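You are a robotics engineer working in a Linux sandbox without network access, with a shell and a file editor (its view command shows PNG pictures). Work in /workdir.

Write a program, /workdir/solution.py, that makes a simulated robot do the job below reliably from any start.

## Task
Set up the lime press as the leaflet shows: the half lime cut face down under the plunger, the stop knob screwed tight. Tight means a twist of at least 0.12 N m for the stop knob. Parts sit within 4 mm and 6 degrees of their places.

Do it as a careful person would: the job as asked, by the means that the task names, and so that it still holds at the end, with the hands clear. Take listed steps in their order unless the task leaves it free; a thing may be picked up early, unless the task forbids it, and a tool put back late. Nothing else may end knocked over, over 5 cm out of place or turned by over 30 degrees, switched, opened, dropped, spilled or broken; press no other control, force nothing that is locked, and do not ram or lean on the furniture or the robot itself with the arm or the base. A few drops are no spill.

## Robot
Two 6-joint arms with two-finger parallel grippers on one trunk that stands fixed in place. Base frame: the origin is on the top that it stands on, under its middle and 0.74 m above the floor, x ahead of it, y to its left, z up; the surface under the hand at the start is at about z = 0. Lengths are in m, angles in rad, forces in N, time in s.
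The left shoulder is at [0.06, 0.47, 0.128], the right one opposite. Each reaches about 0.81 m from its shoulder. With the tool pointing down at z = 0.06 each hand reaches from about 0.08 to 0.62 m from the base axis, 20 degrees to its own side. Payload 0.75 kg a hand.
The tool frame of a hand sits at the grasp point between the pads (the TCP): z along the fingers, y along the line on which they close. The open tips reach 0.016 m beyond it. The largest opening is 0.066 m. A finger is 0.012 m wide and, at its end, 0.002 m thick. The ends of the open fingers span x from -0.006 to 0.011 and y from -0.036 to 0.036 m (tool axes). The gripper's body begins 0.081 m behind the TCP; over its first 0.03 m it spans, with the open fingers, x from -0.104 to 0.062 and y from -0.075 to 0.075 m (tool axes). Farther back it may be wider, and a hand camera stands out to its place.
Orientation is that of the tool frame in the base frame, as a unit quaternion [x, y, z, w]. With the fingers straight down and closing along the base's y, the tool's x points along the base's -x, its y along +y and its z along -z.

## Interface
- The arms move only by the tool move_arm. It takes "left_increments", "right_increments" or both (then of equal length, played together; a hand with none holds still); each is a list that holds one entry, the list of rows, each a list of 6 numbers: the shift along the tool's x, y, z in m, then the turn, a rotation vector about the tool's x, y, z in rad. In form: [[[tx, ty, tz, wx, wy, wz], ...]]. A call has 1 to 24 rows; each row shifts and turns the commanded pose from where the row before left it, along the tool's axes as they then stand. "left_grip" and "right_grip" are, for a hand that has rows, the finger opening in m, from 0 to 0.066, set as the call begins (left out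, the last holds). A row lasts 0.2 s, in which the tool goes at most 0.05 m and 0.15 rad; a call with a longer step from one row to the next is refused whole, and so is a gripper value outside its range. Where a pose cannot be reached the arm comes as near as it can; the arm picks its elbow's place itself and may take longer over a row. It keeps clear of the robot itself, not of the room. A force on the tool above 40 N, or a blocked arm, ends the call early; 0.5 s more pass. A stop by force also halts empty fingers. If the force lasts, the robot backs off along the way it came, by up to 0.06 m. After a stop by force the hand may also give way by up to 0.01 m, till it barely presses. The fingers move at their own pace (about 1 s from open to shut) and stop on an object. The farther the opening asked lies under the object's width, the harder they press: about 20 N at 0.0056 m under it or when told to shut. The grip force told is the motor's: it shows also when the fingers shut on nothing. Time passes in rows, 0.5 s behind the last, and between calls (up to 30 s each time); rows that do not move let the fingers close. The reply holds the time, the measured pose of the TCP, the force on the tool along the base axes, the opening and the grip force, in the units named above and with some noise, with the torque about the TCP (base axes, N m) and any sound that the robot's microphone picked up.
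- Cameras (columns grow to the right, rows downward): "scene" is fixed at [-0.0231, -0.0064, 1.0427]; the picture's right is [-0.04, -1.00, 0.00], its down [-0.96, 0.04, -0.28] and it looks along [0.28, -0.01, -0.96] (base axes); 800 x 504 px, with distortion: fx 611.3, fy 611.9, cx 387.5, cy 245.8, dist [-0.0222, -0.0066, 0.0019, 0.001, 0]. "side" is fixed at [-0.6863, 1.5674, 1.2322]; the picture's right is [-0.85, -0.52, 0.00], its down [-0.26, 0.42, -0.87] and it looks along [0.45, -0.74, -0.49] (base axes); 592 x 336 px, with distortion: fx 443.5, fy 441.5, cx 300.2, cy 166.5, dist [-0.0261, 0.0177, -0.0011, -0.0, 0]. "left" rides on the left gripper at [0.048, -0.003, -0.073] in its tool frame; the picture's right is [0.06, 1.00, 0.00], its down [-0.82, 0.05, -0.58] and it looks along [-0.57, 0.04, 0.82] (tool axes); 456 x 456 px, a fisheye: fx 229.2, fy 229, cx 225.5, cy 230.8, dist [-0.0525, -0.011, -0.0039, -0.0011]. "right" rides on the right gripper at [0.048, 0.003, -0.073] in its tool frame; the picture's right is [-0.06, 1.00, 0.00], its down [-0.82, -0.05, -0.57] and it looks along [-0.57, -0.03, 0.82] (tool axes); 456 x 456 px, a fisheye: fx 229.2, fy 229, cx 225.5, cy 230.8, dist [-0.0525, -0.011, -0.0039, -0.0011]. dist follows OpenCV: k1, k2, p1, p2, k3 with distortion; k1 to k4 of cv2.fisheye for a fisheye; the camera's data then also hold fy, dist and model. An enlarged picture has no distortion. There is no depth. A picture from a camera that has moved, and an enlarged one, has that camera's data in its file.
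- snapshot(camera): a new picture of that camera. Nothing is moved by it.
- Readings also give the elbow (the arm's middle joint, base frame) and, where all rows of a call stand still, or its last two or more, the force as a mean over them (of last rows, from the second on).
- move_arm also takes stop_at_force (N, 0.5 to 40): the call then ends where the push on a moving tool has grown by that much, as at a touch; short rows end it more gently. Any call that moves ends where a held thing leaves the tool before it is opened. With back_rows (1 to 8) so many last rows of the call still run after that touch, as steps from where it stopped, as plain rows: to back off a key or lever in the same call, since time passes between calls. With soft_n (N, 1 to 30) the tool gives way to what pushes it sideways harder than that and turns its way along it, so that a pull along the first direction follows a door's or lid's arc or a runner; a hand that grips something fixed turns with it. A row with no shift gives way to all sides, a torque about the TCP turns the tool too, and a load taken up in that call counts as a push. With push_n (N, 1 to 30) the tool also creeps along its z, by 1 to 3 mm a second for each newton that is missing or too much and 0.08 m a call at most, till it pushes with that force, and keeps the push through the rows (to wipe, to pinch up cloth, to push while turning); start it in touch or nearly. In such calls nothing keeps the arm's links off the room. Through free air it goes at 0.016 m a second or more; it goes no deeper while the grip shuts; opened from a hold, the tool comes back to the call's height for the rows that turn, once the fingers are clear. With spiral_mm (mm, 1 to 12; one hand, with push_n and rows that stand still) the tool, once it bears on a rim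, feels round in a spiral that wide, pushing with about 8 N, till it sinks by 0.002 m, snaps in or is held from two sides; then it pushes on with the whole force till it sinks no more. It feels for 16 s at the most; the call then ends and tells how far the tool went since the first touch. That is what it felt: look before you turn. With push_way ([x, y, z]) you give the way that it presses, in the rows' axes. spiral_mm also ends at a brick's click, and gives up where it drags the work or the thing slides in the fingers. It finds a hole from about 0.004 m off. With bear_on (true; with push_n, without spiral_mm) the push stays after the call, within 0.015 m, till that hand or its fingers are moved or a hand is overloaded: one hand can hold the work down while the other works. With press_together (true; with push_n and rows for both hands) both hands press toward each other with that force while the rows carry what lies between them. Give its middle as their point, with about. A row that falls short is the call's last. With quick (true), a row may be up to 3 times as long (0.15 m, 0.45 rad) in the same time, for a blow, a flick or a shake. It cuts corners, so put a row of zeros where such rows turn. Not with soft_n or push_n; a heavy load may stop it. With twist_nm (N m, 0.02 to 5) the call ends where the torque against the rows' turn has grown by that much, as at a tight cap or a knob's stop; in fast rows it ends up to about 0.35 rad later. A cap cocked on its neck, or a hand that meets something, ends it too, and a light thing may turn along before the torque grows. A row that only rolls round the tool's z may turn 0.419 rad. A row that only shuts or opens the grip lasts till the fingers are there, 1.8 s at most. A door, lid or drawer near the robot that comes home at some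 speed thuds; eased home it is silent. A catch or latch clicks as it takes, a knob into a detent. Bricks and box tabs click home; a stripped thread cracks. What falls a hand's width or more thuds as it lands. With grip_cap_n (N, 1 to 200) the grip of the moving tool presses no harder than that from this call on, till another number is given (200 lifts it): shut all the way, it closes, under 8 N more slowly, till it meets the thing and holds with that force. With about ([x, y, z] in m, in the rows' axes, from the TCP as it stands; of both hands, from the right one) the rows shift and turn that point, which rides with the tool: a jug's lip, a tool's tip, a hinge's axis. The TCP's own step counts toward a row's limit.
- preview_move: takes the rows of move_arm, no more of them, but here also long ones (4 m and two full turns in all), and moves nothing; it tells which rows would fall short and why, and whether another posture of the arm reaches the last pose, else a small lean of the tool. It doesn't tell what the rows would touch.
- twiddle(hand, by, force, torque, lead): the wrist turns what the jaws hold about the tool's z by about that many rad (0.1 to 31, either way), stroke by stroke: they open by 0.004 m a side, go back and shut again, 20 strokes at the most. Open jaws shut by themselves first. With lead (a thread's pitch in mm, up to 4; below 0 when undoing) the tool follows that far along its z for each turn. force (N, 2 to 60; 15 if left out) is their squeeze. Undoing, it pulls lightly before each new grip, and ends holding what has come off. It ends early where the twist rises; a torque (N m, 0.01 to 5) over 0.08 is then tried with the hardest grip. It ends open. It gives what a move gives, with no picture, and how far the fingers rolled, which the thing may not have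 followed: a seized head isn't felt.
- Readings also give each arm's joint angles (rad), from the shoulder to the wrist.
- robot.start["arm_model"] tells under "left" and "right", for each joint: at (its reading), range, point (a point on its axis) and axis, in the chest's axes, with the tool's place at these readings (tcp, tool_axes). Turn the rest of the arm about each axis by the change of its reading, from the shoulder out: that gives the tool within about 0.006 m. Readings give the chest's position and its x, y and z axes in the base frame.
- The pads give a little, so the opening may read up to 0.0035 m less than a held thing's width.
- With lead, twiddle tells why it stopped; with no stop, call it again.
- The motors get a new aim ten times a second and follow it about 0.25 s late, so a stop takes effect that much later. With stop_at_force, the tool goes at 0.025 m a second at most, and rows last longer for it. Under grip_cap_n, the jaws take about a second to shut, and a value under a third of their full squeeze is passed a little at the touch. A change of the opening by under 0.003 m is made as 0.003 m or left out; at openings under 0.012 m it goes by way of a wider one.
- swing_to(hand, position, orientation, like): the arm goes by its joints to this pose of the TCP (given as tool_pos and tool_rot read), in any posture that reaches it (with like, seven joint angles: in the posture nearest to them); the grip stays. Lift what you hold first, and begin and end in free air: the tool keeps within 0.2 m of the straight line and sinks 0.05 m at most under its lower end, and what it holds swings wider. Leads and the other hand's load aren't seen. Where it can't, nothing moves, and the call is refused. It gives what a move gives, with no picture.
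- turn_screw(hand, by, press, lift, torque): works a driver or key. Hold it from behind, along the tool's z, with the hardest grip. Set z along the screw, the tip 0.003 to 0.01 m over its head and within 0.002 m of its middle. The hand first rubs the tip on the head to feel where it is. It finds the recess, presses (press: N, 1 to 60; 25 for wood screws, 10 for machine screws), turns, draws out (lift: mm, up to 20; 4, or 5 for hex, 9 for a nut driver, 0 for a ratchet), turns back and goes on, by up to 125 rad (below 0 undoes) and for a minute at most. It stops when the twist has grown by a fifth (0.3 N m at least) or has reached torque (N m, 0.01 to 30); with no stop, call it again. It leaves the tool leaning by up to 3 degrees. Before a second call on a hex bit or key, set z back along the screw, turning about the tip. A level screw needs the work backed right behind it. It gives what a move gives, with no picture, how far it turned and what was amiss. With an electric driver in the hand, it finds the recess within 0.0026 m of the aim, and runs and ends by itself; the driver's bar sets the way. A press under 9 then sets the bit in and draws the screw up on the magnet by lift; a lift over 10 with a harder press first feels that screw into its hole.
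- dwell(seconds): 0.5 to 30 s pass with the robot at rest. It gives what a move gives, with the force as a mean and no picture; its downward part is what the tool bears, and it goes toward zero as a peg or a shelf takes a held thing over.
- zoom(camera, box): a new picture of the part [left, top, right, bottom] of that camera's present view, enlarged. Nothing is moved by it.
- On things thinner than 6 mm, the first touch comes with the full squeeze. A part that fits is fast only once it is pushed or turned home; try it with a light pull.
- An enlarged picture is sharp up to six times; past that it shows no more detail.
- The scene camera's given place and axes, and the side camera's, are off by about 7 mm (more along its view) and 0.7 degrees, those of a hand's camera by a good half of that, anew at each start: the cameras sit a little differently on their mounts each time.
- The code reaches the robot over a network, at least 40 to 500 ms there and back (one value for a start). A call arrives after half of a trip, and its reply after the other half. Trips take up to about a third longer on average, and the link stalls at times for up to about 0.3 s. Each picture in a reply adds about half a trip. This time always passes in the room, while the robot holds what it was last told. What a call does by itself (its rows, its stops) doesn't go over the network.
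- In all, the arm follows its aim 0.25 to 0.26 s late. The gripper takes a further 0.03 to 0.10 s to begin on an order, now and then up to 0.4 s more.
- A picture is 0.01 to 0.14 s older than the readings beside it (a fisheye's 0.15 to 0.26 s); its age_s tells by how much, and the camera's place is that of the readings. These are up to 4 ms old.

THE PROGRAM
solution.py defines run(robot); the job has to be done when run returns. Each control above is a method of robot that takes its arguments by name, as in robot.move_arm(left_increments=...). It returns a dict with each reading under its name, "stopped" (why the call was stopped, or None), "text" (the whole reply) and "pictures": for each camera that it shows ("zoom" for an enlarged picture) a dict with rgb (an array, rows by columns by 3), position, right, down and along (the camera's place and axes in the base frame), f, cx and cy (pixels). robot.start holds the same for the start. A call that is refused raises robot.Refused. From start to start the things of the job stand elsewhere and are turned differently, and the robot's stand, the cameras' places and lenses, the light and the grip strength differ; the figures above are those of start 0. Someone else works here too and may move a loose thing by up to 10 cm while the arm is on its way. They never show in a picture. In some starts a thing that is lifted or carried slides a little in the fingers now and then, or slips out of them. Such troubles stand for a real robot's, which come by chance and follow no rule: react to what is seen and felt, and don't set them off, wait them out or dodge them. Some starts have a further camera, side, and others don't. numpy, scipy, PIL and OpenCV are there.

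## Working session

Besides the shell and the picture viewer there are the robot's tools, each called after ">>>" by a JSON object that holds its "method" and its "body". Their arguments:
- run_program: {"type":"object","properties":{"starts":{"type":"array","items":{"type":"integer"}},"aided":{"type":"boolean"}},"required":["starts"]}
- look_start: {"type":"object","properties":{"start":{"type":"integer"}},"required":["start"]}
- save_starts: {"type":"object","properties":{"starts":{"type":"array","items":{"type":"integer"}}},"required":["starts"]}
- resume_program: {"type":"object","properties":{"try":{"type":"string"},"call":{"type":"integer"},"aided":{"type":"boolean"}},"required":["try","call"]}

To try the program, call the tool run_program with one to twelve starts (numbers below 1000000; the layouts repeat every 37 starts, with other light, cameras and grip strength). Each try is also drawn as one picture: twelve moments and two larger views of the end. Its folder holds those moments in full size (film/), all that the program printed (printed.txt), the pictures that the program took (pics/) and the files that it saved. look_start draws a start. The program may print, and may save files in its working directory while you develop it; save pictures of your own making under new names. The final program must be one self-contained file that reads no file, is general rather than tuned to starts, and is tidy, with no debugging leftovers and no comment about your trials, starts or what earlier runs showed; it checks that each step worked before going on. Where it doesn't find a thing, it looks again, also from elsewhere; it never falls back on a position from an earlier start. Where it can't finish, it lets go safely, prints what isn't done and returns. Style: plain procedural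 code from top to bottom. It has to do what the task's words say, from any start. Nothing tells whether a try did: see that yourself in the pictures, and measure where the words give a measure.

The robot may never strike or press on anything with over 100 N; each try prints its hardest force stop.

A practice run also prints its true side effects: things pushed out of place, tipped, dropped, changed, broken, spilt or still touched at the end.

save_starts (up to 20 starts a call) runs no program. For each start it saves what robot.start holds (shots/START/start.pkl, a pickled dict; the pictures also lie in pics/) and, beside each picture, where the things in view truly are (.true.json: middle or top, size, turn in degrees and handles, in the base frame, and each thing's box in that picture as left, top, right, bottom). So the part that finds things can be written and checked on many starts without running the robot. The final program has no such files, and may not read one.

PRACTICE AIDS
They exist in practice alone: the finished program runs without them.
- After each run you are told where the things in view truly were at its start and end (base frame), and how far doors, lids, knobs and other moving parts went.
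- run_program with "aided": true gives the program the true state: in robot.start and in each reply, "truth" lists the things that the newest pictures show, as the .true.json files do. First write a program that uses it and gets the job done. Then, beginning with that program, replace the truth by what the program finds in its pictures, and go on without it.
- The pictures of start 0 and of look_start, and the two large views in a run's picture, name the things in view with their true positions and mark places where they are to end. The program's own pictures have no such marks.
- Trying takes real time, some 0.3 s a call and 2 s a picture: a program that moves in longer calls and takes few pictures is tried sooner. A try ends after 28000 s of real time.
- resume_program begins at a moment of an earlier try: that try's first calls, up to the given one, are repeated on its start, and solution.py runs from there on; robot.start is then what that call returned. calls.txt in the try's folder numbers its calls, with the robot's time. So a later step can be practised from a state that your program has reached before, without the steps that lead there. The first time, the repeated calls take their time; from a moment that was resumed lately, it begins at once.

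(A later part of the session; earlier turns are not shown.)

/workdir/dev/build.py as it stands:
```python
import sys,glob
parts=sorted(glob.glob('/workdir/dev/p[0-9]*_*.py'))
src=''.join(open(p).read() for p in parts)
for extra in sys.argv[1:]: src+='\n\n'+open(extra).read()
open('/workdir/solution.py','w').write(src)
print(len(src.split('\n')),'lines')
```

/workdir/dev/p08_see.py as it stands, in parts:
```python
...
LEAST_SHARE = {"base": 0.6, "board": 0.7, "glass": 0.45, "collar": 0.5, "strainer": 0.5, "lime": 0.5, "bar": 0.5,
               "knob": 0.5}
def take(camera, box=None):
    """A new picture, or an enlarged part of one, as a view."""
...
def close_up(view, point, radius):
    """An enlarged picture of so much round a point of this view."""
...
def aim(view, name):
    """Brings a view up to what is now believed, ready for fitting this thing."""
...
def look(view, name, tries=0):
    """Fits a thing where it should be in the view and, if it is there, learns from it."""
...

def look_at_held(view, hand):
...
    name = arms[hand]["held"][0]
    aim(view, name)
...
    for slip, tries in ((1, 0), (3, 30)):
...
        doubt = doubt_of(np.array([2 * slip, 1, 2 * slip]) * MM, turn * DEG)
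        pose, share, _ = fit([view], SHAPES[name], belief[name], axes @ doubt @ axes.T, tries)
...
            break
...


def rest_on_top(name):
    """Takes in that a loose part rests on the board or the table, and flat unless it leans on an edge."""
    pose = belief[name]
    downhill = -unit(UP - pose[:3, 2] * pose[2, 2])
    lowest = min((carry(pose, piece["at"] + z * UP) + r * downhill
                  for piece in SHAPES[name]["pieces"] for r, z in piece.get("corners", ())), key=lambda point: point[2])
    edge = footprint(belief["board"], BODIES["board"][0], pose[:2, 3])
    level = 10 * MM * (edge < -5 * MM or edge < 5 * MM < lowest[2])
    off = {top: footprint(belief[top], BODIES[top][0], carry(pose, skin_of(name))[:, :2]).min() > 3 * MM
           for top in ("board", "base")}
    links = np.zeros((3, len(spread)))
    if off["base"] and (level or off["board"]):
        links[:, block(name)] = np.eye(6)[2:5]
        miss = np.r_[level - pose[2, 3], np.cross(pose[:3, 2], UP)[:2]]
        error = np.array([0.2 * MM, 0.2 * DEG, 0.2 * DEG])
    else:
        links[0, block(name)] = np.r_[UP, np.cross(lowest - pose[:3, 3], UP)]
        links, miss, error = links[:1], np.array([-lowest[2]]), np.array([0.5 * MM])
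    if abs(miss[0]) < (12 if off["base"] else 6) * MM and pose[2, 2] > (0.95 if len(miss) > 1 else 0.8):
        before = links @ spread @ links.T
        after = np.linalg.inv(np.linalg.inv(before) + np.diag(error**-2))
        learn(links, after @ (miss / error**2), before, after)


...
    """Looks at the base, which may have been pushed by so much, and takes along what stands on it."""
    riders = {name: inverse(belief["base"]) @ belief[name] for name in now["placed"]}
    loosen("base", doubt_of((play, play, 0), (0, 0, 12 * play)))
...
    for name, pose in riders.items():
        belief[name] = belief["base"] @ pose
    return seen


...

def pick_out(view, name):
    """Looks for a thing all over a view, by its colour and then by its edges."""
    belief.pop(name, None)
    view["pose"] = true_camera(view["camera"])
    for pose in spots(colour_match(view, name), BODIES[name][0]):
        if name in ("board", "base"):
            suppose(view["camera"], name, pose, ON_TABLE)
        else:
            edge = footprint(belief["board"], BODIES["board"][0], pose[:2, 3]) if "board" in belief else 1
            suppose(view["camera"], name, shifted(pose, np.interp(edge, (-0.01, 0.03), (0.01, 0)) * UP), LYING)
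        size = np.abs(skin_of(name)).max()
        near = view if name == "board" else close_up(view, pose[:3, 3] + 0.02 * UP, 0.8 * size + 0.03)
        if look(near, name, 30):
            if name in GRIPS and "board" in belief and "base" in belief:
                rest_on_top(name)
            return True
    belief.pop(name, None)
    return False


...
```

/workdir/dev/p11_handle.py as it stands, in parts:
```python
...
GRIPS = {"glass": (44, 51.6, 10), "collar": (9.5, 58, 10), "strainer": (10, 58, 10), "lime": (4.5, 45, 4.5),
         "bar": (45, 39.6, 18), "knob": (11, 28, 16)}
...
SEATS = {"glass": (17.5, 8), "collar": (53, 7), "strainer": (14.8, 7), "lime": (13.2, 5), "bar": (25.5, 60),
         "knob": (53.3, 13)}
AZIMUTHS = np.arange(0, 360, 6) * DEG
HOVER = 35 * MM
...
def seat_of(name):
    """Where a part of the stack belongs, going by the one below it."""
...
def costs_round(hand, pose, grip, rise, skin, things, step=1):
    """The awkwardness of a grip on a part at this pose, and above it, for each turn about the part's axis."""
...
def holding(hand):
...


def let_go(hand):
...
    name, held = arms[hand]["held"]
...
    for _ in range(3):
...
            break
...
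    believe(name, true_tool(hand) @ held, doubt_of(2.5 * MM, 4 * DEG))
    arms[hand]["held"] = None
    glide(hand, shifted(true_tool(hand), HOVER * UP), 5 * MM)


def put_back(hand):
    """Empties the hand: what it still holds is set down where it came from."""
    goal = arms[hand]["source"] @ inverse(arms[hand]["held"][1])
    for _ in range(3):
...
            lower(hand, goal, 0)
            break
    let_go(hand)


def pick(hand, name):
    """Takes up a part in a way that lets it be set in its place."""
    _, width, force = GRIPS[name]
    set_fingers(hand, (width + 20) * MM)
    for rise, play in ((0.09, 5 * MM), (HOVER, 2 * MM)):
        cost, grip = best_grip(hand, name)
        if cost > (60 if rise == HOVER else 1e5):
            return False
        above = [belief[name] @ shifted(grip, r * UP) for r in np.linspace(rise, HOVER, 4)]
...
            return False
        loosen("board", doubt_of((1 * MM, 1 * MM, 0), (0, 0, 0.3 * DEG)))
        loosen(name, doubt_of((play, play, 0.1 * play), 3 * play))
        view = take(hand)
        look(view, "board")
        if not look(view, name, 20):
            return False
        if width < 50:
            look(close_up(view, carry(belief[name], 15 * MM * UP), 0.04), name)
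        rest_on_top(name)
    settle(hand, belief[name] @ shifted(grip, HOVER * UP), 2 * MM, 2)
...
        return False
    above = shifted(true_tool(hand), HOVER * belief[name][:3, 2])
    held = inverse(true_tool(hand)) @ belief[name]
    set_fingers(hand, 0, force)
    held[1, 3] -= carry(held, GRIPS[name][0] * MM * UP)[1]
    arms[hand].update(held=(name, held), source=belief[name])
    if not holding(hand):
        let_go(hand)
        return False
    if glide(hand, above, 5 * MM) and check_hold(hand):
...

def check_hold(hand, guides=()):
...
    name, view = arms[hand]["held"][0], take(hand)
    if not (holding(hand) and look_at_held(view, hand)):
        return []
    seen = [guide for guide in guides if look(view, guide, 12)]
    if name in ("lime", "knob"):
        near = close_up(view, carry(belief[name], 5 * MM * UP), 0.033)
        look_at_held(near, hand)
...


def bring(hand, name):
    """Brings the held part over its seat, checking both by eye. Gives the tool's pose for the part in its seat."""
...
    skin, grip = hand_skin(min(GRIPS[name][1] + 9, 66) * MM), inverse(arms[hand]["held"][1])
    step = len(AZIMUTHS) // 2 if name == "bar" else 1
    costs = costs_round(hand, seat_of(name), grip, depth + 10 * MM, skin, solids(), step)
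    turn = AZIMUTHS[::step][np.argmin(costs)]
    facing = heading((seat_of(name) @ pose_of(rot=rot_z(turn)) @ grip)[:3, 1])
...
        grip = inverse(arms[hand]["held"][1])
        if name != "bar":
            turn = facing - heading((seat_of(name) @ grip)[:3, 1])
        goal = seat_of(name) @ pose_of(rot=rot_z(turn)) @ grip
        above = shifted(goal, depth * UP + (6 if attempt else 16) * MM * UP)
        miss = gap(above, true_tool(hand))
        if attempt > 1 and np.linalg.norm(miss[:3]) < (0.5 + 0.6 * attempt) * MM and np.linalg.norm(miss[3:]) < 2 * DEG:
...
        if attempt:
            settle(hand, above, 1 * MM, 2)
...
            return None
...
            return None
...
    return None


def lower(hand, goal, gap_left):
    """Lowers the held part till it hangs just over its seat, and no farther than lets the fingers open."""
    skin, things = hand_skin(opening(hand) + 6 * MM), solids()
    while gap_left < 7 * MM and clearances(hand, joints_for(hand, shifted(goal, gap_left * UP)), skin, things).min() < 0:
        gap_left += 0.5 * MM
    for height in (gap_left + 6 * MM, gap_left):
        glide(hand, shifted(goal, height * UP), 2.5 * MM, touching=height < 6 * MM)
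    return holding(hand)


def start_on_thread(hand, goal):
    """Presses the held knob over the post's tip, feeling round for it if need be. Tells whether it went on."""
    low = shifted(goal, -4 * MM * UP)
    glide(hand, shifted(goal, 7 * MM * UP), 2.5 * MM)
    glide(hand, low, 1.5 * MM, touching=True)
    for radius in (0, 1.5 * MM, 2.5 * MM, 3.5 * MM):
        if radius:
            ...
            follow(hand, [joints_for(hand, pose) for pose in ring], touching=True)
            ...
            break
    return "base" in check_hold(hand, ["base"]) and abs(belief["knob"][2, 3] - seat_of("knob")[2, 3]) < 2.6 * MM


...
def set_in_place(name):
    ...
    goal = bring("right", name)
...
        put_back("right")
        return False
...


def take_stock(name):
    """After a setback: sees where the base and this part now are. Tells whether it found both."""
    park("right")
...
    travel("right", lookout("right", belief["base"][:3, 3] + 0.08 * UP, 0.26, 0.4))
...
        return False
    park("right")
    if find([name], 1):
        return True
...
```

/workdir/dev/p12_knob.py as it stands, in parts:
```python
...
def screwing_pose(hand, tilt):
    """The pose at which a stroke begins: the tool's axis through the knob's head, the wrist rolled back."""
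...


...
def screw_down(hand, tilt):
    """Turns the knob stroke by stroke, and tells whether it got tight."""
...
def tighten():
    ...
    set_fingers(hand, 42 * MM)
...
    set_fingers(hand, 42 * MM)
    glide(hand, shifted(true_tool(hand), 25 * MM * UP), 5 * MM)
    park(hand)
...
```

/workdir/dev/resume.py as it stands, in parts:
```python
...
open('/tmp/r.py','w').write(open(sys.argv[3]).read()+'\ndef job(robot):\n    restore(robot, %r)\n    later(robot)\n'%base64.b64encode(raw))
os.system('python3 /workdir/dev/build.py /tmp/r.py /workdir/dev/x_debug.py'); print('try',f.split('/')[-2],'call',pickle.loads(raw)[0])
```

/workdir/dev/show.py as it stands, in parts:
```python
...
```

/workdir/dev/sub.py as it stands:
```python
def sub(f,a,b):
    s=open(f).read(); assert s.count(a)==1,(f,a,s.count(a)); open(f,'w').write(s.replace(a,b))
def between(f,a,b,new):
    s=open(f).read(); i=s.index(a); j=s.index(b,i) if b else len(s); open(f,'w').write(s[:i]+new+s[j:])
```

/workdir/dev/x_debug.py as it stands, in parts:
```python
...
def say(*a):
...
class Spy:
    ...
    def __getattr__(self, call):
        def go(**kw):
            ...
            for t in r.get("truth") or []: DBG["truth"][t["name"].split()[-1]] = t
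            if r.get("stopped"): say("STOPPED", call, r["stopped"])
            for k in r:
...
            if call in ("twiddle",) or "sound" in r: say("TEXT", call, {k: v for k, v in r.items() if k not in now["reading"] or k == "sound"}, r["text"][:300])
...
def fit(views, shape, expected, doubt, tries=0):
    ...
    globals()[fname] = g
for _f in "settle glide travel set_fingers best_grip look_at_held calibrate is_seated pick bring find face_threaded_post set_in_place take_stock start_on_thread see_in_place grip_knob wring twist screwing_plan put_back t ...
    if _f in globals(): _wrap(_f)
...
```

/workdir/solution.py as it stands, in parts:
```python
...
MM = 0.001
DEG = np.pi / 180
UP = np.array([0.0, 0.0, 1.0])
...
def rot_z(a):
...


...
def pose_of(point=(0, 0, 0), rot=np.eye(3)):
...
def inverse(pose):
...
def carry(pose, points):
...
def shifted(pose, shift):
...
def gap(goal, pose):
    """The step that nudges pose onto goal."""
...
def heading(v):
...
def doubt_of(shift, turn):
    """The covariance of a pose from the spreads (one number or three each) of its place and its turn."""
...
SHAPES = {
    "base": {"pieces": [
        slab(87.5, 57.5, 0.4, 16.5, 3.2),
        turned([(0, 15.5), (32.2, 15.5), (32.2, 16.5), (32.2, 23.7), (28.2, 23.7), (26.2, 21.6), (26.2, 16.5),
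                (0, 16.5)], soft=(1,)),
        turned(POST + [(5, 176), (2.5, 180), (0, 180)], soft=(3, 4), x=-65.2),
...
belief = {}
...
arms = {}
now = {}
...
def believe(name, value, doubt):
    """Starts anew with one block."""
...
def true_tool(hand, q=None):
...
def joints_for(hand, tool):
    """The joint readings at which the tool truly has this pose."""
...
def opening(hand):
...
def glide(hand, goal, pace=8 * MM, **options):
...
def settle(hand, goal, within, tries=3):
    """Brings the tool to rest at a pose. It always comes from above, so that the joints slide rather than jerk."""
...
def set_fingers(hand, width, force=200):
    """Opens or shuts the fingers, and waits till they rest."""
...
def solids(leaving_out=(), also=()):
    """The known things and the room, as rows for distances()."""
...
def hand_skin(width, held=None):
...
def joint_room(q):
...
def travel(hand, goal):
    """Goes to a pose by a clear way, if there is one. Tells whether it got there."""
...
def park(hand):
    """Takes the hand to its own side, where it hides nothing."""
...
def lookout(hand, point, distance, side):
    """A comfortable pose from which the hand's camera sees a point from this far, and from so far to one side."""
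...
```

```bash
cd /workdir/dev && python3 - <<'E'
from sub import *
between('p08_see.py','def look_at_held','def rest_on_top','''def look_at_held(view, hand):
    """Measures how the held thing sits in the fingers. The lime's round outline says too little of its lean."""
    name = arms[hand]["held"][0]
    aim(view, name)
    axes, best = np.kron(np.eye(2), true_tool(hand)[:3, :3]), LEAST_SHARE[name]
    for slip, tries in ((1, 0), (3, 30)):
        turn = np.full(3, 0.3) if name == "lime" else np.array([2, 4 * slip, 2])
        doubt = doubt_of(np.array([2 * slip, 1, 2 * slip]) * MM, turn * DEG)
        pose, share, _ = fit([view], SHAPES[name], belief[name], axes @ doubt @ axes.T, tries)
        if share > best:
            arms[hand]["held"], best = (name, inverse(true_tool(hand)) @ pose), share + 0.05
        if share > LEAST_SHARE[name] + 0.15:
            break
    return best > LEAST_SHARE[name]


''')
between('p11_handle.py','def let_go','def pick','''def let_go(hand):
    """Opens the fingers and draws the hand up. Where a rim keeps them from opening, it tries a little higher."""
    name, held = arms[hand]["held"]
    width = min(GRIPS[name][1] + 9, 66) * MM
    for _ in range(3):
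        set_fingers(hand, width)
        if opening(hand) > width - 2.5 * MM:
            break
        set_fingers(hand, 0, GRIPS[name][2])
        glide(hand, shifted(true_tool(hand), 3 * MM * UP), 1.5 * MM)
    believe(name, true_tool(hand) @ held, doubt_of(2.5 * MM, 4 * DEG))
    arms[hand]["held"] = None
    glide(hand, shifted(true_tool(hand), HOVER * UP), 5 * MM)


def put_back(hand):
    """Empties the hand: what it still holds is set down where it came from."""
    goal = arms[hand]["source"] @ inverse(arms[hand]["held"][1])
    for _ in range(3):
        if holding(hand) and travel(hand, shifted(goal, HOVER * UP)):
            lower(hand, goal, 0)
            break
    let_go(hand)


''')
sub('p11_handle.py','''        travel(hand, next((tool for tool in above if joint_room(joints_for(hand, tool)).min() >= 0), above[-1]))
''','''        if not travel(hand, next((tool for tool in above if joint_room(joints_for(hand, tool)).min() >= 0), above[-1])):
            return False
''')
sub('p11_handle.py','''    glide(hand, belief[name] @ shifted(grip, 6 * MM * UP), 5 * MM)
    glide(hand, belief[name] @ grip, 2.1 * MM)
    settle(hand, belief[name] @ grip, 1.4 * MM, 2)
''','''    if not (glide(hand, belief[name] @ shifted(grip, 6 * MM * UP), 5 * MM)
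            and glide(hand, belief[name] @ grip, 2.1 * MM) and settle(hand, belief[name] @ grip, 1.4 * MM)):
        return False
''')
between('p11_handle.py','def check_hold','def lower','''def check_hold(hand, guides=()):
    """Measures the held part and the things it is to be set on. Gives those of them all that it saw."""
    name, view = arms[hand]["held"][0], take(hand)
    if not (holding(hand) and look_at_held(view, hand)):
        return []
    seen = [guide for guide in guides if look(view, guide, 12)]
    if name in ("lime", "knob"):
        near = close_up(view, carry(belief[name], 5 * MM * UP), 0.033)
        look_at_held(near, hand)
        if "strainer" in seen and name == "lime":
            look(near, "strainer")
    return [name] + seen


def bring(hand, name):
    """Brings the held part over its seat, checking both by eye. Gives the tool's pose for the part in its seat."""
    depth, guides, seen = SEATS[name][1] * MM, ["base"] + now["placed"][-2:], set()
    skin, grip = hand_skin(min(GRIPS[name][1] + 9, 66) * MM), inverse(arms[hand]["held"][1])
    step = len(AZIMUTHS) // 2 if name == "bar" else 1
    costs = costs_round(hand, seat_of(name), grip, depth + 10 * MM, skin, solids(), step)
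    turn = AZIMUTHS[::step][np.argmin(costs)]
    facing = heading((seat_of(name) @ pose_of(rot=rot_z(turn)) @ grip)[:3, 1])
    for attempt in range(6 if costs.min() < 1e5 else 0):
        grip = inverse(arms[hand]["held"][1])
        if name != "bar":
            turn = facing - heading((seat_of(name) @ grip)[:3, 1])
        goal = seat_of(name) @ pose_of(rot=rot_z(turn)) @ grip
        above = shifted(goal, depth * UP + (6 if attempt else 16) * MM * UP)
        miss = gap(above, true_tool(hand))
        if attempt > 1 and np.linalg.norm(miss[:3]) < (0.5 + 0.6 * attempt) * MM and np.linalg.norm(miss[3:]) < 2 * DEG:
            return goal if guides[-1] in seen else None
        if attempt:
            settle(hand, above, 1 * MM, 2)
        elif not travel(hand, above):
            return None
        found = check_hold(hand, guides)
        if len(found) < 2:
            return None
        seen.update(found)
    return None


''')
sub('p11_handle.py','''    return check_hold(hand, ["base"]) and abs(''','''    return "base" in check_hold(hand, ["base"]) and abs(''')
sub('p11_handle.py','''    if goal is None or not (start_on_thread("right", goal) if name == "knob" else lower("right", goal, 1.2 * MM)):
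''','''    drop = (3.5 if name == "lime" else 1.2) * MM
    if goal is None or not (start_on_thread("right", goal) if name == "knob" else lower("right", goal, drop)):
''')
sub('p11_handle.py','''    travel("right", lookout("right", belief["base"][:3, 3] + 0.08 * UP, 0.26, 0.4))
    if not follow_base(take("right"), 8 * MM):
        return False
    park("right")
''','''    park("right")
    if not follow_base(take("scene"), 25 * MM, 60):
        print("base not seen from the scene camera")
    travel("right", lookout("right", belief["base"][:3, 3] + 0.08 * UP, 0.26, 0.4))
    if not follow_base(take("right"), 4 * MM):
        return False
    park("right")
''')
sub('p08_see.py','def follow_base(view, play):','def follow_base(view, play, tries=12):')
sub('p08_see.py','    seen = look(view, "base", 12)\n    for name, pose in riders','    seen = look(view, "base", tries)\n    for name, pose in riders')
sub('p12_knob.py','''    travel(hand, shifted(screwing_pose(hand, tilt), 25 * MM * UP))
    tight = screw_down(hand, tilt)
''','''    tight = travel(hand, shifted(screwing_pose(hand, tilt), 25 * MM * UP)) and screw_down(hand, tilt)
''')
sub('x_debug.py','''            if r.get("stopped"): say("STOPPED", call, r["stopped"])''','''            if r.get("stopped"): say("STOPPED", call, r["stopped"])
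            for k in r:
                if "out of reach" in k: say("STOPPED short", k[:5], r[k][-110:])''')
sub('x_debug.py','put_back tighten"','put_back tighten anchor let_go"')
E
python3 build.py x_debug.py && python3 -c "
exec(open('/workdir/solution.py').read())"
```

```text
1595 lines
```

>>> {"method": "run_program", "body": {"starts": [1,2,30,11,5,6,7,8], "aided": true}}

```text
start 1: the program ran to its end; ended at 1022 s after 477 calls; force stops 0; side effects: none; picture: runs/029_start1/film.png
truly, at the start (base frame, m): lime press base middle [0.3, 0.058, 0.092], turned 89.0 degrees; juice glass middle [0.242, -0.425, 0.03], turned -120.0 degrees; drip collar middle [0.388, -0.363, 0.017], turned -159.0 degrees; pip strainer middle [0.217, -0.274, 0.019], turned -7.0 degrees; half lime middle [0.299, -0.155, 0.023], turned -85.0 degrees; plunger bar middle [0.42, -0.141, 0.042], turned 67.0 degrees; stop knob middle [0.334, -0.261, 0.024], turned 85.0 degrees; press board middle [0.326, -0.215, 0.005], turned -95.0 degrees; lime press leaflet middle [0.602, 0.094, 0.133], turned -92.0 degrees
truly, at the end (base frame, m): lime press base middle [0.3, 0.058, 0.092], turned 89.0 degrees; juice glass middle [0.299, 0.057, 0.048], turned -15.0 degrees; drip collar middle [0.299, 0.056, 0.082], turned -58.0 degrees; pip strainer middle [0.299, 0.055, 0.095], turned 135.0 degrees; half lime middle [0.3, 0.055, 0.113], turned -28.0 degrees; plunger bar middle [0.419, -0.133, 0.042], turned 69.0 degrees; stop knob middle [0.335, -0.261, 0.024], turned 85.0 degrees; press board middle [0.326, -0.215, 0.005], turned -95.0 degrees
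Not done: could not place the bar, knob

start 2: the program ran to its end; ended at 1401 s after 545 calls; force stops 0; side effects: none; picture: runs/029_start2/film.png
truly, at the start (base frame, m): lime press base middle [0.334, 0.015, 0.092], turned 38.0 degrees; juice glass middle [0.211, -0.333, 0.03], turned 121.0 degrees; drip collar middle [0.249, -0.478, 0.011], turned -99.0 degrees; pip strainer middle [0.458, -0.263, 0.019], turned -169.0 degrees; half lime middle [0.265, -0.206, 0.023], turned -161.0 degrees; plunger bar middle [0.481, -0.397, 0.032], turned 88.0 degrees; stop knob middle [0.305, -0.329, 0.024], turned 142.0 degrees; press board middle [0.354, -0.283, 0.005], turned -92.0 degrees
truly, at the end (base frame, m): lime press base middle [0.334, 0.015, 0.092], turned 38.0 degrees; juice glass middle [0.335, 0.013, 0.048], turned 105.0 degrees; drip collar middle [0.336, 0.013, 0.082], turned 48.0 degrees; pip strainer middle [0.337, 0.012, 0.095], turned 142.0 degrees; half lime middle [0.337, 0.014, 0.112], turned -128.0 degrees; plunger bar middle [0.335, 0.014, 0.157], turned 38.0 degrees; stop knob middle [0.416, -0.212, 0.024], turned -59.0 degrees; press board middle [0.352, -0.282, 0.005], turned -93.0 degrees
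Not done: could not place the knob

start 30: the program ran to its end; ended at 275 s after 119 calls; force stops 3, the hardest at 52 N; side effects: none; picture: runs/029_start30/film.png
truly, at the start (base frame, m): lime press base middle [0.215, 0.1, 0.092], turned 105.0 degrees; juice glass middle [0.281, -0.338, 0.03], turned -57.0 degrees; drip collar middle [0.224, -0.054, 0.021], turned 26.0 degrees; pip strainer middle [0.137, -0.184, 0.016], turned 1.0 degrees; half lime middle [0.178, -0.387, 0.013], turned 177.0 degrees; plunger bar middle [0.404, -0.128, 0.038], turned 180.0 degrees; stop knob middle [0.252, -0.173, 0.024], turned 61.0 degrees; press board middle [0.257, -0.178, 0.005], turned -90.0 degrees; lime press leaflet middle [0.506, 0.152, 0.133], turned -87.0 degrees
truly, at the end (base frame, m): lime press base middle [0.209, -0.072, 0.092], turned 85.0 degrees; juice glass middle [0.208, -0.072, 0.048], turned 7.0 degrees; drip collar middle [0.207, -0.072, 0.082], turned -1.0 degrees; pip strainer middle [0.12, -0.178, 0.015], turned 16.0 degrees; half lime middle [0.192, -0.457, 0.013], turned 167.0 degrees; plunger bar middle [0.417, -0.178, 0.037], turned -142.0 degrees; stop knob middle [0.253, -0.289, 0.024], turned 67.0 degrees; press board middle [0.259, -0.295, 0.005], turned -84.0 degrees
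base not seen from the scene camera
Not done: could not place the strainer, lime, bar, knob

start 11: the program ran to its end; ended at 778 s after 349 calls; force stops 0; side effects: none; picture: runs/029_start11/film.png
truly, at the start (base frame, m): lime press base middle [0.202, 0.063, 0.092], turned -98.0 degrees; juice glass middle [0.234, -0.168, 0.04], turned 101.0 degrees; drip collar middle [0.247, -0.426, 0.011], turned -112.0 degrees; pip strainer middle [0.151, -0.308, 0.01], turned -97.0 degrees; half lime middle [0.316, -0.321, 0.023], turned -18.0 degrees; plunger bar middle [0.464, -0.291, 0.032], turned 72.0 degrees; stop knob middle [0.3, -0.255, 0.024], turned -154.0 degrees; press board middle [0.285, -0.25, 0.005], turned -90.0 degrees; lime press leaflet middle [0.528, 0.098, 0.133], turned -93.0 degrees
truly, at the end (base frame, m): lime press base middle [0.202, 0.063, 0.092], turned -98.0 degrees; juice glass middle [0.201, 0.064, 0.048], turned 131.0 degrees; drip collar middle [0.2, 0.064, 0.082], turned -22.0 degrees; pip strainer middle [0.201, 0.064, 0.095], turned 165.0 degrees; half lime middle [0.306, -0.178, 0.023], turned 3.0 degrees; plunger bar middle [0.464, -0.291, 0.032], turned 72.0 degrees; stop knob middle [0.296, -0.255, 0.024], turned -153.0 degrees; press board middle [0.281, -0.25, 0.005], turned -89.0 degrees
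Not done: could not place the lime, bar, knob

start 5: the program ran to its end; ended at 1098 s after 452 calls; force stops 0; side effects: none; picture: runs/029_start5/film.png
truly, at the start (base frame, m): lime press base middle [0.259, -0.041, 0.092], turned 107.0 degrees; juice glass middle [0.285, -0.409, 0.04], turned 170.0 degrees; drip collar middle [0.385, -0.404, 0.021], turned -85.0 degrees; pip strainer middle [0.194, -0.385, 0.01], turned 16.0 degrees; half lime middle [0.26, -0.204, 0.023], turned 89.0 degrees; plunger bar middle [0.462, -0.305, 0.04], turned 11.0 degrees; stop knob middle [0.34, -0.34, 0.024], turned 89.0 degrees; press board middle [0.329, -0.295, 0.005], turned -91.0 degrees
truly, at the end (base frame, m): lime press base middle [0.259, -0.041, 0.092], turned 107.0 degrees; juice glass middle [0.259, -0.042, 0.048], turned -83.0 degrees; drip collar middle [0.26, -0.043, 0.082], turned -33.0 degrees; pip strainer middle [0.261, -0.043, 0.095], turned 80.0 degrees; half lime middle [0.262, -0.042, 0.113], turned 117.0 degrees; plunger bar middle [0.47, -0.3, 0.038], turned 12.0 degrees; stop knob middle [0.34, -0.34, 0.024], turned 89.0 degrees; press board middle [0.329, -0.295, 0.005], turned -91.0 degrees
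Not done: could not place the bar, knob

start 6: the program ran to its end; ended at 969 s after 486 calls; force stops 0; side effects: none; picture: runs/029_start6/film.png
truly, at the start (base frame, m): lime press base middle [0.25, 0.061, 0.092], turned -20.0 degrees; juice glass middle [0.319, -0.126, 0.04], turned -75.0 degrees; drip collar middle [0.298, -0.377, 0.011], turned -144.0 degrees; pip strainer middle [0.217, -0.242, 0.019], turned -12.0 degrees; half lime middle [0.404, 0.03, 0.013], turned 65.0 degrees; plunger bar middle [0.465, -0.211, 0.038], turned -19.0 degrees; stop knob middle [0.315, -0.221, 0.024], turned -144.0 degrees; lime press leaflet middle [0.564, 0.154, 0.133], turned -91.0 degrees; press board middle [0.309, -0.192, 0.005], turned -89.0 degrees
truly, at the end (base frame, m): lime press base middle [0.259, 0.073, 0.092], turned -10.0 degrees; juice glass middle [0.26, 0.073, 0.048], turned -68.0 degrees; drip collar middle [0.261, 0.072, 0.082], turned 145.0 degrees; pip strainer middle [0.261, 0.072, 0.095], turned 30.0 degrees; half lime middle [0.262, 0.073, 0.112], turned 70.0 degrees; plunger bar middle [0.259, 0.072, 0.157], turned -10.0 degrees; stop knob middle [0.324, 0.062, 0.186], turned -155.0 degrees; press board middle [0.309, -0.192, 0.005], turned -89.0 degrees

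start 7: the program ran to its end; ended at 927 s after 450 calls; force stops 0; side effects: none; picture: runs/029_start7/film.png
truly, at the start (base frame, m): lime press base middle [0.217, 0.018, 0.092], turned -174.0 degrees; juice glass middle [0.255, -0.428, 0.04], turned -67.0 degrees; drip collar middle [0.154, -0.305, 0.012], turned -82.0 degrees; pip strainer middle [0.274, -0.113, 0.009], turned 179.0 degrees; half lime middle [0.251, -0.209, 0.023], turned 117.0 degrees; plunger bar middle [0.421, -0.369, 0.038], turned -61.0 degrees; stop knob middle [0.314, -0.291, 0.024], turned -59.0 degrees; press board middle [0.286, -0.323, 0.005], turned -89.0 degrees
truly, at the end (base frame, m): lime press base middle [0.216, 0.017, 0.092], turned -174.0 degrees; juice glass middle [0.215, 0.016, 0.048], turned -84.0 degrees; drip collar middle [0.216, 0.016, 0.082], turned -159.0 degrees; pip strainer middle [0.216, 0.016, 0.095], turned 126.0 degrees; half lime middle [0.216, 0.015, 0.112], turned 172.0 degrees; plunger bar middle [0.216, 0.017, 0.157], turned -173.0 degrees; stop knob middle [0.151, 0.01, 0.186], turned -16.0 degrees; press board middle [0.286, -0.323, 0.005], turned -89.0 degrees

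start 8: the program ran to its end; ended at 1130 s after 516 calls; force stops 0; side effects: none; picture: runs/029_start8/film.png
truly, at the start (base frame, m): lime press base middle [0.204, 0.095, 0.092], turned -47.0 degrees; juice glass middle [0.353, -0.011, 0.03], turned -98.0 degrees; drip collar middle [0.158, -0.287, 0.016], turned 7.0 degrees; pip strainer middle [0.259, -0.336, 0.017], turned -30.0 degrees; half lime middle [0.318, -0.149, 0.023], turned 65.0 degrees; plunger bar middle [0.448, -0.186, 0.032], turned -80.0 degrees; stop knob middle [0.326, -0.213, 0.024], turned 11.0 degrees; press board middle [0.285, -0.2, 0.005], turned -90.0 degrees; lime press leaflet middle [0.562, 0.146, 0.133], turned -87.0 degrees
truly, at the end (base frame, m): lime press base middle [0.204, 0.095, 0.092], turned -47.0 degrees; juice glass middle [0.203, 0.096, 0.048], turned -143.0 degrees; drip collar middle [0.204, 0.098, 0.082], turned -121.0 degrees; pip strainer middle [0.203, 0.099, 0.095], turned 107.0 degrees; half lime middle [0.205, 0.098, 0.112], turned 149.0 degrees; plunger bar middle [0.204, 0.095, 0.157], turned -47.0 degrees; stop knob middle [0.248, 0.048, 0.186], turned -2.0 degrees; press board middle [0.286, -0.199, 0.005], turned -90.0 degrees
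```

```bash
cd /workdir/dev && for s in 1 2 5 11 30; do echo "== $s"; ./L 029_start$s | grep -v "set_in_place\|is_seated.*False" | head -22; done
```

```text
== 1
  48.7 CHECKPOINT glass 26
 112.5 c55 is_seated glass True miss [ 0.7 -1.  -0. ] tilt 0.2 
 112.5 CHECKPOINT collar 55
 172.9 c82 is_seated collar True miss [ 0.3 -0.6  0.2] tilt 0.2 
 172.9 CHECKPOINT strainer 82
 237.6 c109 is_seated strainer True miss [ 0.2 -0.5 -0.2] tilt 0.6 
 237.6 CHECKPOINT lime 109
 289.4 c137 is_seated lime True miss [-0.3 -1.   0.2] tilt 0.2 
 289.4 CHECKPOINT bar 137
== 2
  58.2 CHECKPOINT glass 26
 120.0 c49 is_seated glass True miss [-0.2 -1.3 -0. ] tilt 0.9 
 120.0 CHECKPOINT collar 49
 202.5 c81 is_seated collar True miss [ 0.7 -0.2  0.2] tilt 0.3 
 202.5 CHECKPOINT strainer 81
 544.6 c208 is_seated strainer True miss [ 1.2 -0.6 -0.1] tilt 0.3 
 544.6 CHECKPOINT lime 208
 641.5 c250 is_seated lime True miss [1.1 1.3 0.2] tilt 0.8 
 641.5 CHECKPOINT bar 250
 723.5 c281 is_seated bar True miss [ 0.5 -0.3 -0.1] tilt 0.4 
 723.5 CHECKPOINT knob 281
 745.6 c288 pick knob False  (4s)
 994.1 c389 start_on_thread False  
1086.7 STOPPED move_arm stopped in row 9 (right hand): the held thing left the tool
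1092.5 c422 travel False miss [ 34.5 317.5  74.8] [ -0.2  -0.  -59.6] at [ 342.8 -266.7  158.2] F [0.1, -0.4, 0.9] 
1125.3 c436 find False  
1135.5 c440 see_in_place knob False  
1145.0 c444 see_in_place knob False  
1194.0 c464 pick knob False  
1223.2 c475 find False  
1233.4 c479 see_in_place knob False  
1242.9 c483 see_in_place knob False  
== 5
  85.0 CHECKPOINT glass 43
 144.8 c67 is_seated glass True miss [-0.  -0.4 -0.1] tilt 0.1 
 144.8 CHECKPOINT collar 67
 204.7 c92 is_seated collar True miss [ 0.3 -0.8  0.3] tilt 0.3 
 204.7 CHECKPOINT strainer 92
 207.2 c93 pick strainer False  
 294.5 c129 is_seated strainer True miss [ 1.3 -0.6  0.3] tilt 0.7 
 294.5 CHECKPOINT lime 129
 348.5 c156 is_seated lime True miss [0.5 0.5 0.8] tilt 0.2 
 348.5 CHECKPOINT bar 156
== 11
  61.2 CHECKPOINT glass 32
  73.6 c37 pick glass False  (5s)
 167.8 c75 is_seated glass True miss [-0.7  0.  -0.2] tilt 0.1 
 167.8 CHECKPOINT collar 75
 250.2 c108 is_seated collar True miss [0.2 0.7 0.2] tilt 0.4 
 250.2 CHECKPOINT strainer 108
 292.5 STOPPED move_arm stopped in row 5 (right hand): the held thing left the tool
 297.7 c123 travel False miss [ 46.9 355.5  41. ] [  2.5   3.1 -77. ] at [ 156.5 -291.9   90.3] F [1.5, 1.8, 0.1] 
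 401.0 c168 is_seated strainer True miss [-0.2 -0.7  0.1] tilt 0.2 
 401.0 CHECKPOINT lime 168
 431.0 STOPPED move_arm stopped in row 10 (right hand): the held thing left the tool
 436.6 c184 travel False miss [-101.5  270.3   26.2] [ 0.9 -0.2  6.2] at [ 303.5 -206.5  111.4] F [-3.2, -3.8, -0.6] 
 494.8 c213 pick lime False  (5s)
 548.0 c239 pick lime False  (4s)
 602.2 c265 pick lime False  (5s)
 657.7 c292 pick lime False  (5s)
 716.9 c321 pick lime False  (5s)
 768.8 c346 pick lime False  (5s)
== 30
  51.5 CHECKPOINT glass 26
 105.9 c50 is_seated glass True miss [-0.5 -0.6 -0.3] tilt 0.2 
 105.9 CHECKPOINT collar 50
 162.8 c75 is_seated collar True miss [ 0.7 -0.7  0.1] tilt 0.3 
 162.8 CHECKPOINT strainer 75
 236.9 STOPPED move_arm stopped in row 9 (right hand): the force on the tool passed its limit at 49 N 
 239.2 c102 travel False miss [ -4.8  -7.4 -37.4] [-3.5  5.7  4. ] at [ 138.6 -166.    96.8] F [-1.2, -2.4, -0.8] 
 240.0 STOPPED move_arm stopped in row 4 (right hand): the force on the tool passed its limit at 52 N 
 242.3 c104 travel False miss [ -6.8 -12.1 -34.1] [-5.3  7.8  6.1] at [ 140.7 -161.3   93.5] F [-1.3, 1.5, 3.8] 
 243.1 STOPPED move_arm stopped in row 5 (right hand): the force on the tool passed its limit at 52 N 
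 245.4 c106 travel False miss [ -7.1 -12.9 -33.5] [-5.5  8.4  6.4] at [ 141.  -160.5   92.9] F [1.0, 2.6, 0.9] 
 266.2 c116 take_stock strainer False  
```

```bash
cd /workdir/dev && ./L 029_start1 325 372 | grep -v "board\|set_fingers" | cut -c1-140 | head -32; echo; ./L 029_start5 380 425 | grep -v "board\|set_fingers"| cut -c1-140 | head -30
```

```text
 329.2 c156 settle True miss [-0.1 -0.2 -1.7] [0.1 0. -0.1] at [290.7 56.9 250.8] F [7.6, 12.8, 3.7] 
 329.2 #104 c157 fit bar share 0.87 n 158 step [0. -0.1 0. ] [-0. -0. -0.] | vs truth [-10.6 3.5 0.5] tilt 0.1/1.0
 329.2 c157 look_at_held True tip in part [3.8 0.5 45.3] tilt 29.8 roll 0.3 
 329.2 #105 c157 fit base share 0.46 n 131 step [-0.1 -0.3 -0.1] [-0. 0. -0.] | vs truth [-9.7 2.1 -0.6] tilt 0.0/0.0
 329.2 #106 c157 fit strainer share 0.70 n 16 step [-0. 0.1 0. ] [0. -0. -0.] | vs truth [-7.8 3.8 -0. ] tilt 0.2/0.0
 329.2 #107 c157 fit lime share 0.00 n 0 step [0. 0. 0.] [0. 0. 0.] | vs truth [-9.1 2.7 -1.2] tilt 0.2/0.0
 333.8 c159 settle True miss [-1.1 0.8 -0.5] [0. 0. 0.] at [291.7 55.9 249.6] F [8.0, 14.2, 3.5] 
 333.8 #108 c160 fit bar share 0.88 n 158 step [-0. 0. -0.] [-0. 0. 0.] | vs truth [-9.6 2.6 0.3] tilt 0.0/1.0
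 333.8 c160 look_at_held True tip in part [3.7 0.5 45.3] tilt 29.8 roll 0.2 
 333.8 #109 c160 fit base share 0.47 n 133 step [0.2 -0.6 -0.2] [-0.1 -0. -0.1] | vs truth [-9.5 1.8 -0.7] tilt 0.1/0.0
 333.8 #110 c160 fit strainer share 0.00 n 10 step [0. 0. 0.] [0. 0. 0.] | vs truth [-7.8 3.7 -0.1] tilt 0.2/0.0
 333.8 #111 c160 fit lime share 0.00 n 0 step [0. 0. 0.] [0. 0. 0.] | vs truth [-9.1 2.7 -1.2] tilt 0.2/0.0
 333.8 c160 bring bar 
 343.0 c162 travel True miss [-2.7 0.9 -2.7] [-0.5 0.3 0.5] at [415.1 -141.1 106. ] F [-0.1, -0.5, 2.1] 
 352.6 c166 let_go 
 352.6 c166 put_back 
 352.6 c166 set_in_place bar False (8s)
 360.4 c168 travel True miss [2.2 1.5 -2.3] [-0.2 0.5 0.5] at [297.8 -431.5 382.3] F [1.3, 0.4, -4.9] 
 361.2 c169 anchor 
 361.2 #112 c170 fit scene base share 0.70 n 189 step [1.6 1. -0.1] [-0. -0. -0.2] | vs truth [-8. 3.3 -0.6] tilt 0.0/0.0
 369.0 c172 travel True miss [-0.3 -2.3 3.4] [0.1 -0.3 -0.3] at [285.1 -23.7 243.5] F [-3.9, -9.0, -4.6] 
 369.0 #113 c173 fit base share 0.79 n 273 step [-1.1 1.3 -0.5] [0.2 -0.1 0.1] | vs truth [-9.4 4.3 -1. ] tilt 0.2/0.0

 392.0 c173 travel True miss [-0.3 0.2 -0.1] [0.4 0.2 -0.2] at [267.5 -41. 261.3] F [7.1, 10.7, 2.6] 
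 392.0 #104 c174 fit bar share 0.85 n 212 step [-0.1 -0.1 0.1] [-0. 0.1 0. ] | vs truth [7.2 1.8 0.9] tilt 0.4/1.0
 392.0 c174 look_at_held True tip in part [2.7 -0. 45.2] tilt 18.3 roll -1.1 
 392.0 #105 c174 fit base share 0.60 n 193 step [0.7 0.2 0.1] [0.1 -0.1 -0.1] | vs truth [8.3 2.3 -0.4] tilt 0.2/0.0
 392.0 #106 c174 fit strainer share 0.78 n 34 step [0.3 -0.2 -0.1] [-0. -0. 0.] | vs truth [7.9 2.4 0.1] tilt 0.3/0.0
 392.0 #107 c174 fit lime share 0.00 n 7 step [0. 0. 0.] [0. 0. 0.] | vs truth [7.3 2.1 -0.3] tilt 0.2/0.0
 397.2 c176 settle True miss [0.6 0.1 0.7] [-0.1 0.1 -0.1] at [266.6 -41. 250.5] F [6.9, 12.0, 2.0] 
 397.2 #108 c177 fit bar share 0.85 n 213 step [0.1 -0.1 0.1] [-0.1 -0.1 0. ] | vs truth [7.3 2. 1.1] tilt 0.2/1.0
 397.2 c177 look_at_held True tip in part [2.7 -0.1 45.2] tilt 18.4 roll -1.1 
 397.2 #109 c177 fit base share 0.61 n 179 step [0.3 0.1 -0.1] [-0. -0.1 -0.1] | vs truth [8. 2.2 -0.6] tilt 0.1/0.0
 397.2 #110 c177 fit strainer share 0.81 n 37 step [-0. 0. -0.] [0. 0. 0.] | vs truth [7.6 2.7 0.2] tilt 0.3/0.0
 397.2 #111 c177 fit lime share 0.00 n 8 step [0. 0. 0.] [0. 0. 0.] | vs truth [7.3 2.1 -0.3] tilt 0.2/0.0
 397.2 c177 bring bar (3s)
 412.1 c180 travel True miss [-0.6 3.1 -1.2] [-0.2 0.2 0.1] at [474.3 -306.1 103.1] F [0.9, 0.8, 2.0] 
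 421.4 c184 let_go 
 421.4 c184 put_back 
 421.4 c184 set_in_place bar False (10s)
```

```bash
cd /workdir/dev && ./L 029_start30 160 245 . | cut -c1-160 | head -50
```

```text
 160.3 c73 set_fingers 66.0 -> 66.1 F 0.0 
 162.8 c74 glide True miss [-1.6 1.3 -0.9] [0.2 0.2 0.3] at [210. 98.8 129.1] F [-0.1, 2.0, -4.6] 
 162.8 c74 let_go 
 162.8 #43 c75 fit base share 0.73 n 468 step [-0. -0.3 0.1] [0. 0. -0.] | vs truth [0.3 3. -0.4] tilt 0.0/0.0
 162.8 #44 c75 fit collar share 0.83 n 353 step [0.8 -0.7 0. ] [-0.1 0.3 0. ] | vs truth [1.5 2.7 -0.8] tilt 0.3/0.0
 162.8 c75 see_in_place collar True 
 162.8 c75 is_seated collar True miss [0.7 -0.7 0.1] tilt 0.3 
 162.8 c75 set_in_place collar True (9s)
 162.8 CHECKPOINT strainer 75
 162.8 c75 is_seated strainer False miss [-79.2 -287.2 -79.5] tilt 15.5 
 165.0 c76 set_fingers 78.0 -> 66.1 F 0.0 
 165.0 c76 best_grip strainer cost 3.13 tilt 15 az -269 
 178.8 c79 travel True miss [0.6 -1.6 -4. ] [-0.6 -0.1 -0. ] at [119.7 -159.5 120.8] F [0.2, 8.0, 0.9] 
 178.8 #45 c80 fit board share 0.89 n 87 step [2.3 1. -0.3] [0.1 0. 0.1] | vs truth [1.5 4.6 -0.3] tilt 0.1/0.0
 178.8 #46 c80 fit strainer share 0.74 n 161 step [-0.2 2.5 -0.3] [-0.1 0.1 -0.2] | vs truth [-1.9 3.2 -2.2] tilt 15.6/21.0
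 178.8 c80 best_grip strainer cost 3.02 tilt 15 az -269 
 183.9 c81 travel True miss [-1.7 0.7 -0.3] [-0.2 0.2 0.2] at [129.7 -172. 64.1] F [-0.6, 0.6, 3.4] 
 183.9 #47 c82 fit board share 0.93 n 92 step [0.2 0.6 -0.3] [0. 0.1 0. ] | vs truth [1. 4.7 -0.3] tilt 0.1/0.0
 183.9 #48 c82 fit strainer share 0.52 n 225 step [0.2 1.6 0.3] [0.2 -0.3 0.6] | vs truth [-1.8 4.5 -1.5] tilt 15.6/21.0
 186.2 c83 settle True miss [-1.1 -0.2 -0.4] [0.1 -0. -0. ] at [129. -170.1 64.1] F [0.6, 1.3, 4.9] 
 188.2 c84 glide True miss [0.3 -0.4 0.2] [-0. 0.3 0.2] at [131.8 -176.4 35.6] F [-1.5, 1.9, 2.9] 
 189.7 c85 glide True miss [0.6 0.9 -0.1] [-0. -0.3 0.2] at [132.4 -179.1 30.1] F [-0.2, 1.2, 3.3] 
 189.7 c85 settle True miss [0.6 0.9 -0.1] [-0. -0.3 0.2] at [132.4 -179.1 30.1] F [-0.2, 1.2, 3.3] 
 192.8 c87 set_fingers 0.0 -> 58.0 F 10.4 
 195.2 c88 glide True miss [0.4 -0.4 0.7] [0.1 -0.3 -0.2] at [126.9 -170.8 63.1] F [0.8, 1.0, -5.8] 
 195.2 #49 c89 fit strainer share 0.48 n 229 step [0.3 0.1 0.5] [2.3 -0. 0.3] | vs truth [-0.6 3.4 -1.4] tilt 13.7/19.0
 195.2 #50 c89 fit strainer share 0.50 n 235 step [1.1 4.9 -1.5] [3.5 -0.6 0.6] | vs truth [0. 7.9 -3.3] tilt 13.1/19.0
 195.2 c89 look_at_held True tip in part [-0.8 -3.6 11.1] tilt 11.5 roll 1.0 
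 195.2 c89 pick strainer True (5s)
 207.6 c91 travel True miss [-0.9 -1.2 5.4] [0.4 -0.2 0.4] at [214.9 96.6 128.5] F [6.3, 19.6, 2.8] 
 207.6 #51 c92 fit strainer share 0.50 n 232 step [0.3 0.5 -0.1] [-0.1 0.9 -0. ] | vs truth [1. 7.4 -3.5] tilt 1.2/14.0
 207.6 #52 c92 fit strainer share 0.55 n 236 step [0.2 0.8 -1. ] [20.1 -4.8 -0.8] | vs truth [-0.1 4.6 -4.9] tilt 20.3/14.0
 207.6 c92 look_at_held True tip in part [-0.6 0.1 13. ] tilt 9.5 roll 2.2 
 207.6 #53 c92 fit base share 0.84 n 325 step [-0.8 0.2 0.3] [0.1 -0. 0.2] | vs truth [-0.3 3.2 -0.2] tilt 0.1/0.0
 207.6 #54 c92 fit glass share 0.81 n 42 step [-0.1 0.1 0. ] [0. 0. -0.] | vs truth [0.8 2.7 -0.8] tilt 0.2/0.0
 207.6 #55 c92 fit collar share 0.84 n 88 step [-0.3 -0.2 0.5] [-0.1 0. 0. ] | vs truth [1.2 2.6 -0.2] tilt 0.4/0.0
 219.3 c95 settle False miss [14.2 49.4 14.7] [-0.6 0.3 -0.1] at [201.5 54.8 111.4] F [-3.0, -11.6, -0.5] 
 219.3 #56 c96 fit strainer share 0.60 n 234 step [-0.2 0.6 -0.5] [1. -1.2 -0.1] | vs truth [-0.3 1. -6.9] tilt 2.2/13.0
 219.3 #57 c96 fit strainer share 0.70 n 233 step [-0.4 1.2 3.5] [3.8 -1.2 -0.2] | vs truth [-0.4 1.2 -3. ] tilt 4.7/13.0
 219.3 c96 look_at_held True tip in part [0.1 -0.4 9.6] tilt 13.5 roll 2.7 
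 219.3 #58 c96 fit base share 0.44 n 149 step [-1.5 -0.1 0.4] [0. -0.1 0.4] | vs truth [-4.3 8. -0.1] tilt 0.1/0.0
 219.3 #59 c96 fit glass share 0.00 n 0 step [0. 0. 0.] [0. 0. 0.] | vs truth [-3.2 6.6 -0.8] tilt 0.2/0.0
 219.3 #60 c96 fit collar share 0.67 n 214 step [2.9 -1.9 -1. ] [-0.1 -0.3 -0.2] | vs truth [0.1 2.9 -1.5] tilt 0.4/0.0
 228.5 c98 settle False miss [19.8 57.2 15.2] [-1.5 0.1 -0.3] at [197.5 46.8 107. ] F [-1.8, 1.9, 3.5] 
 228.5 #61 c99 fit strainer share 0.64 n 225 step [0.1 0.1 0.7] [1.2 0.6 -0. ] | vs truth [-1.5 1.2 -1.5] tilt 2.7/16.0
 228.5 #62 c99 fit strainer share 0.69 n 221 step [1.1 1.3 3.4] [6.2 -2. -0.4] | vs truth [-0.9 1.7 1.1] tilt 8.0/16.0
 228.5 c99 look_at_held True tip in part [-0.7 -1.3 6.4] tilt 20.0 roll 3.7 
 228.5 #63 c99 fit base share 0.27 n 141 step [0.8 0.9 -0.3] [0.1 -0. -0.2] | vs truth [-5.4 16.3 -0.8] tilt 0.1/0.0
 228.5 #64 c99 fit glass share 0.00 n 0 step [0. 0. 0.] [0. 0. 0.] | vs truth [-7.9 14.1 -0.8] tilt 0.2/0.0
 228.5 #65 c99 fit collar share 0.27 n 264 step [-0.2 0.3 -0. ] [-0.1 0.1 0. ] | vs truth [-7.2 12.5 -0.9] tilt 0.5/0.0
```

```bash
cd /workdir/dev && python3 show.py 029_start30 46 48 49 50 51 52 029_start1 105 029_start5 105
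```

```text
(no output)
```

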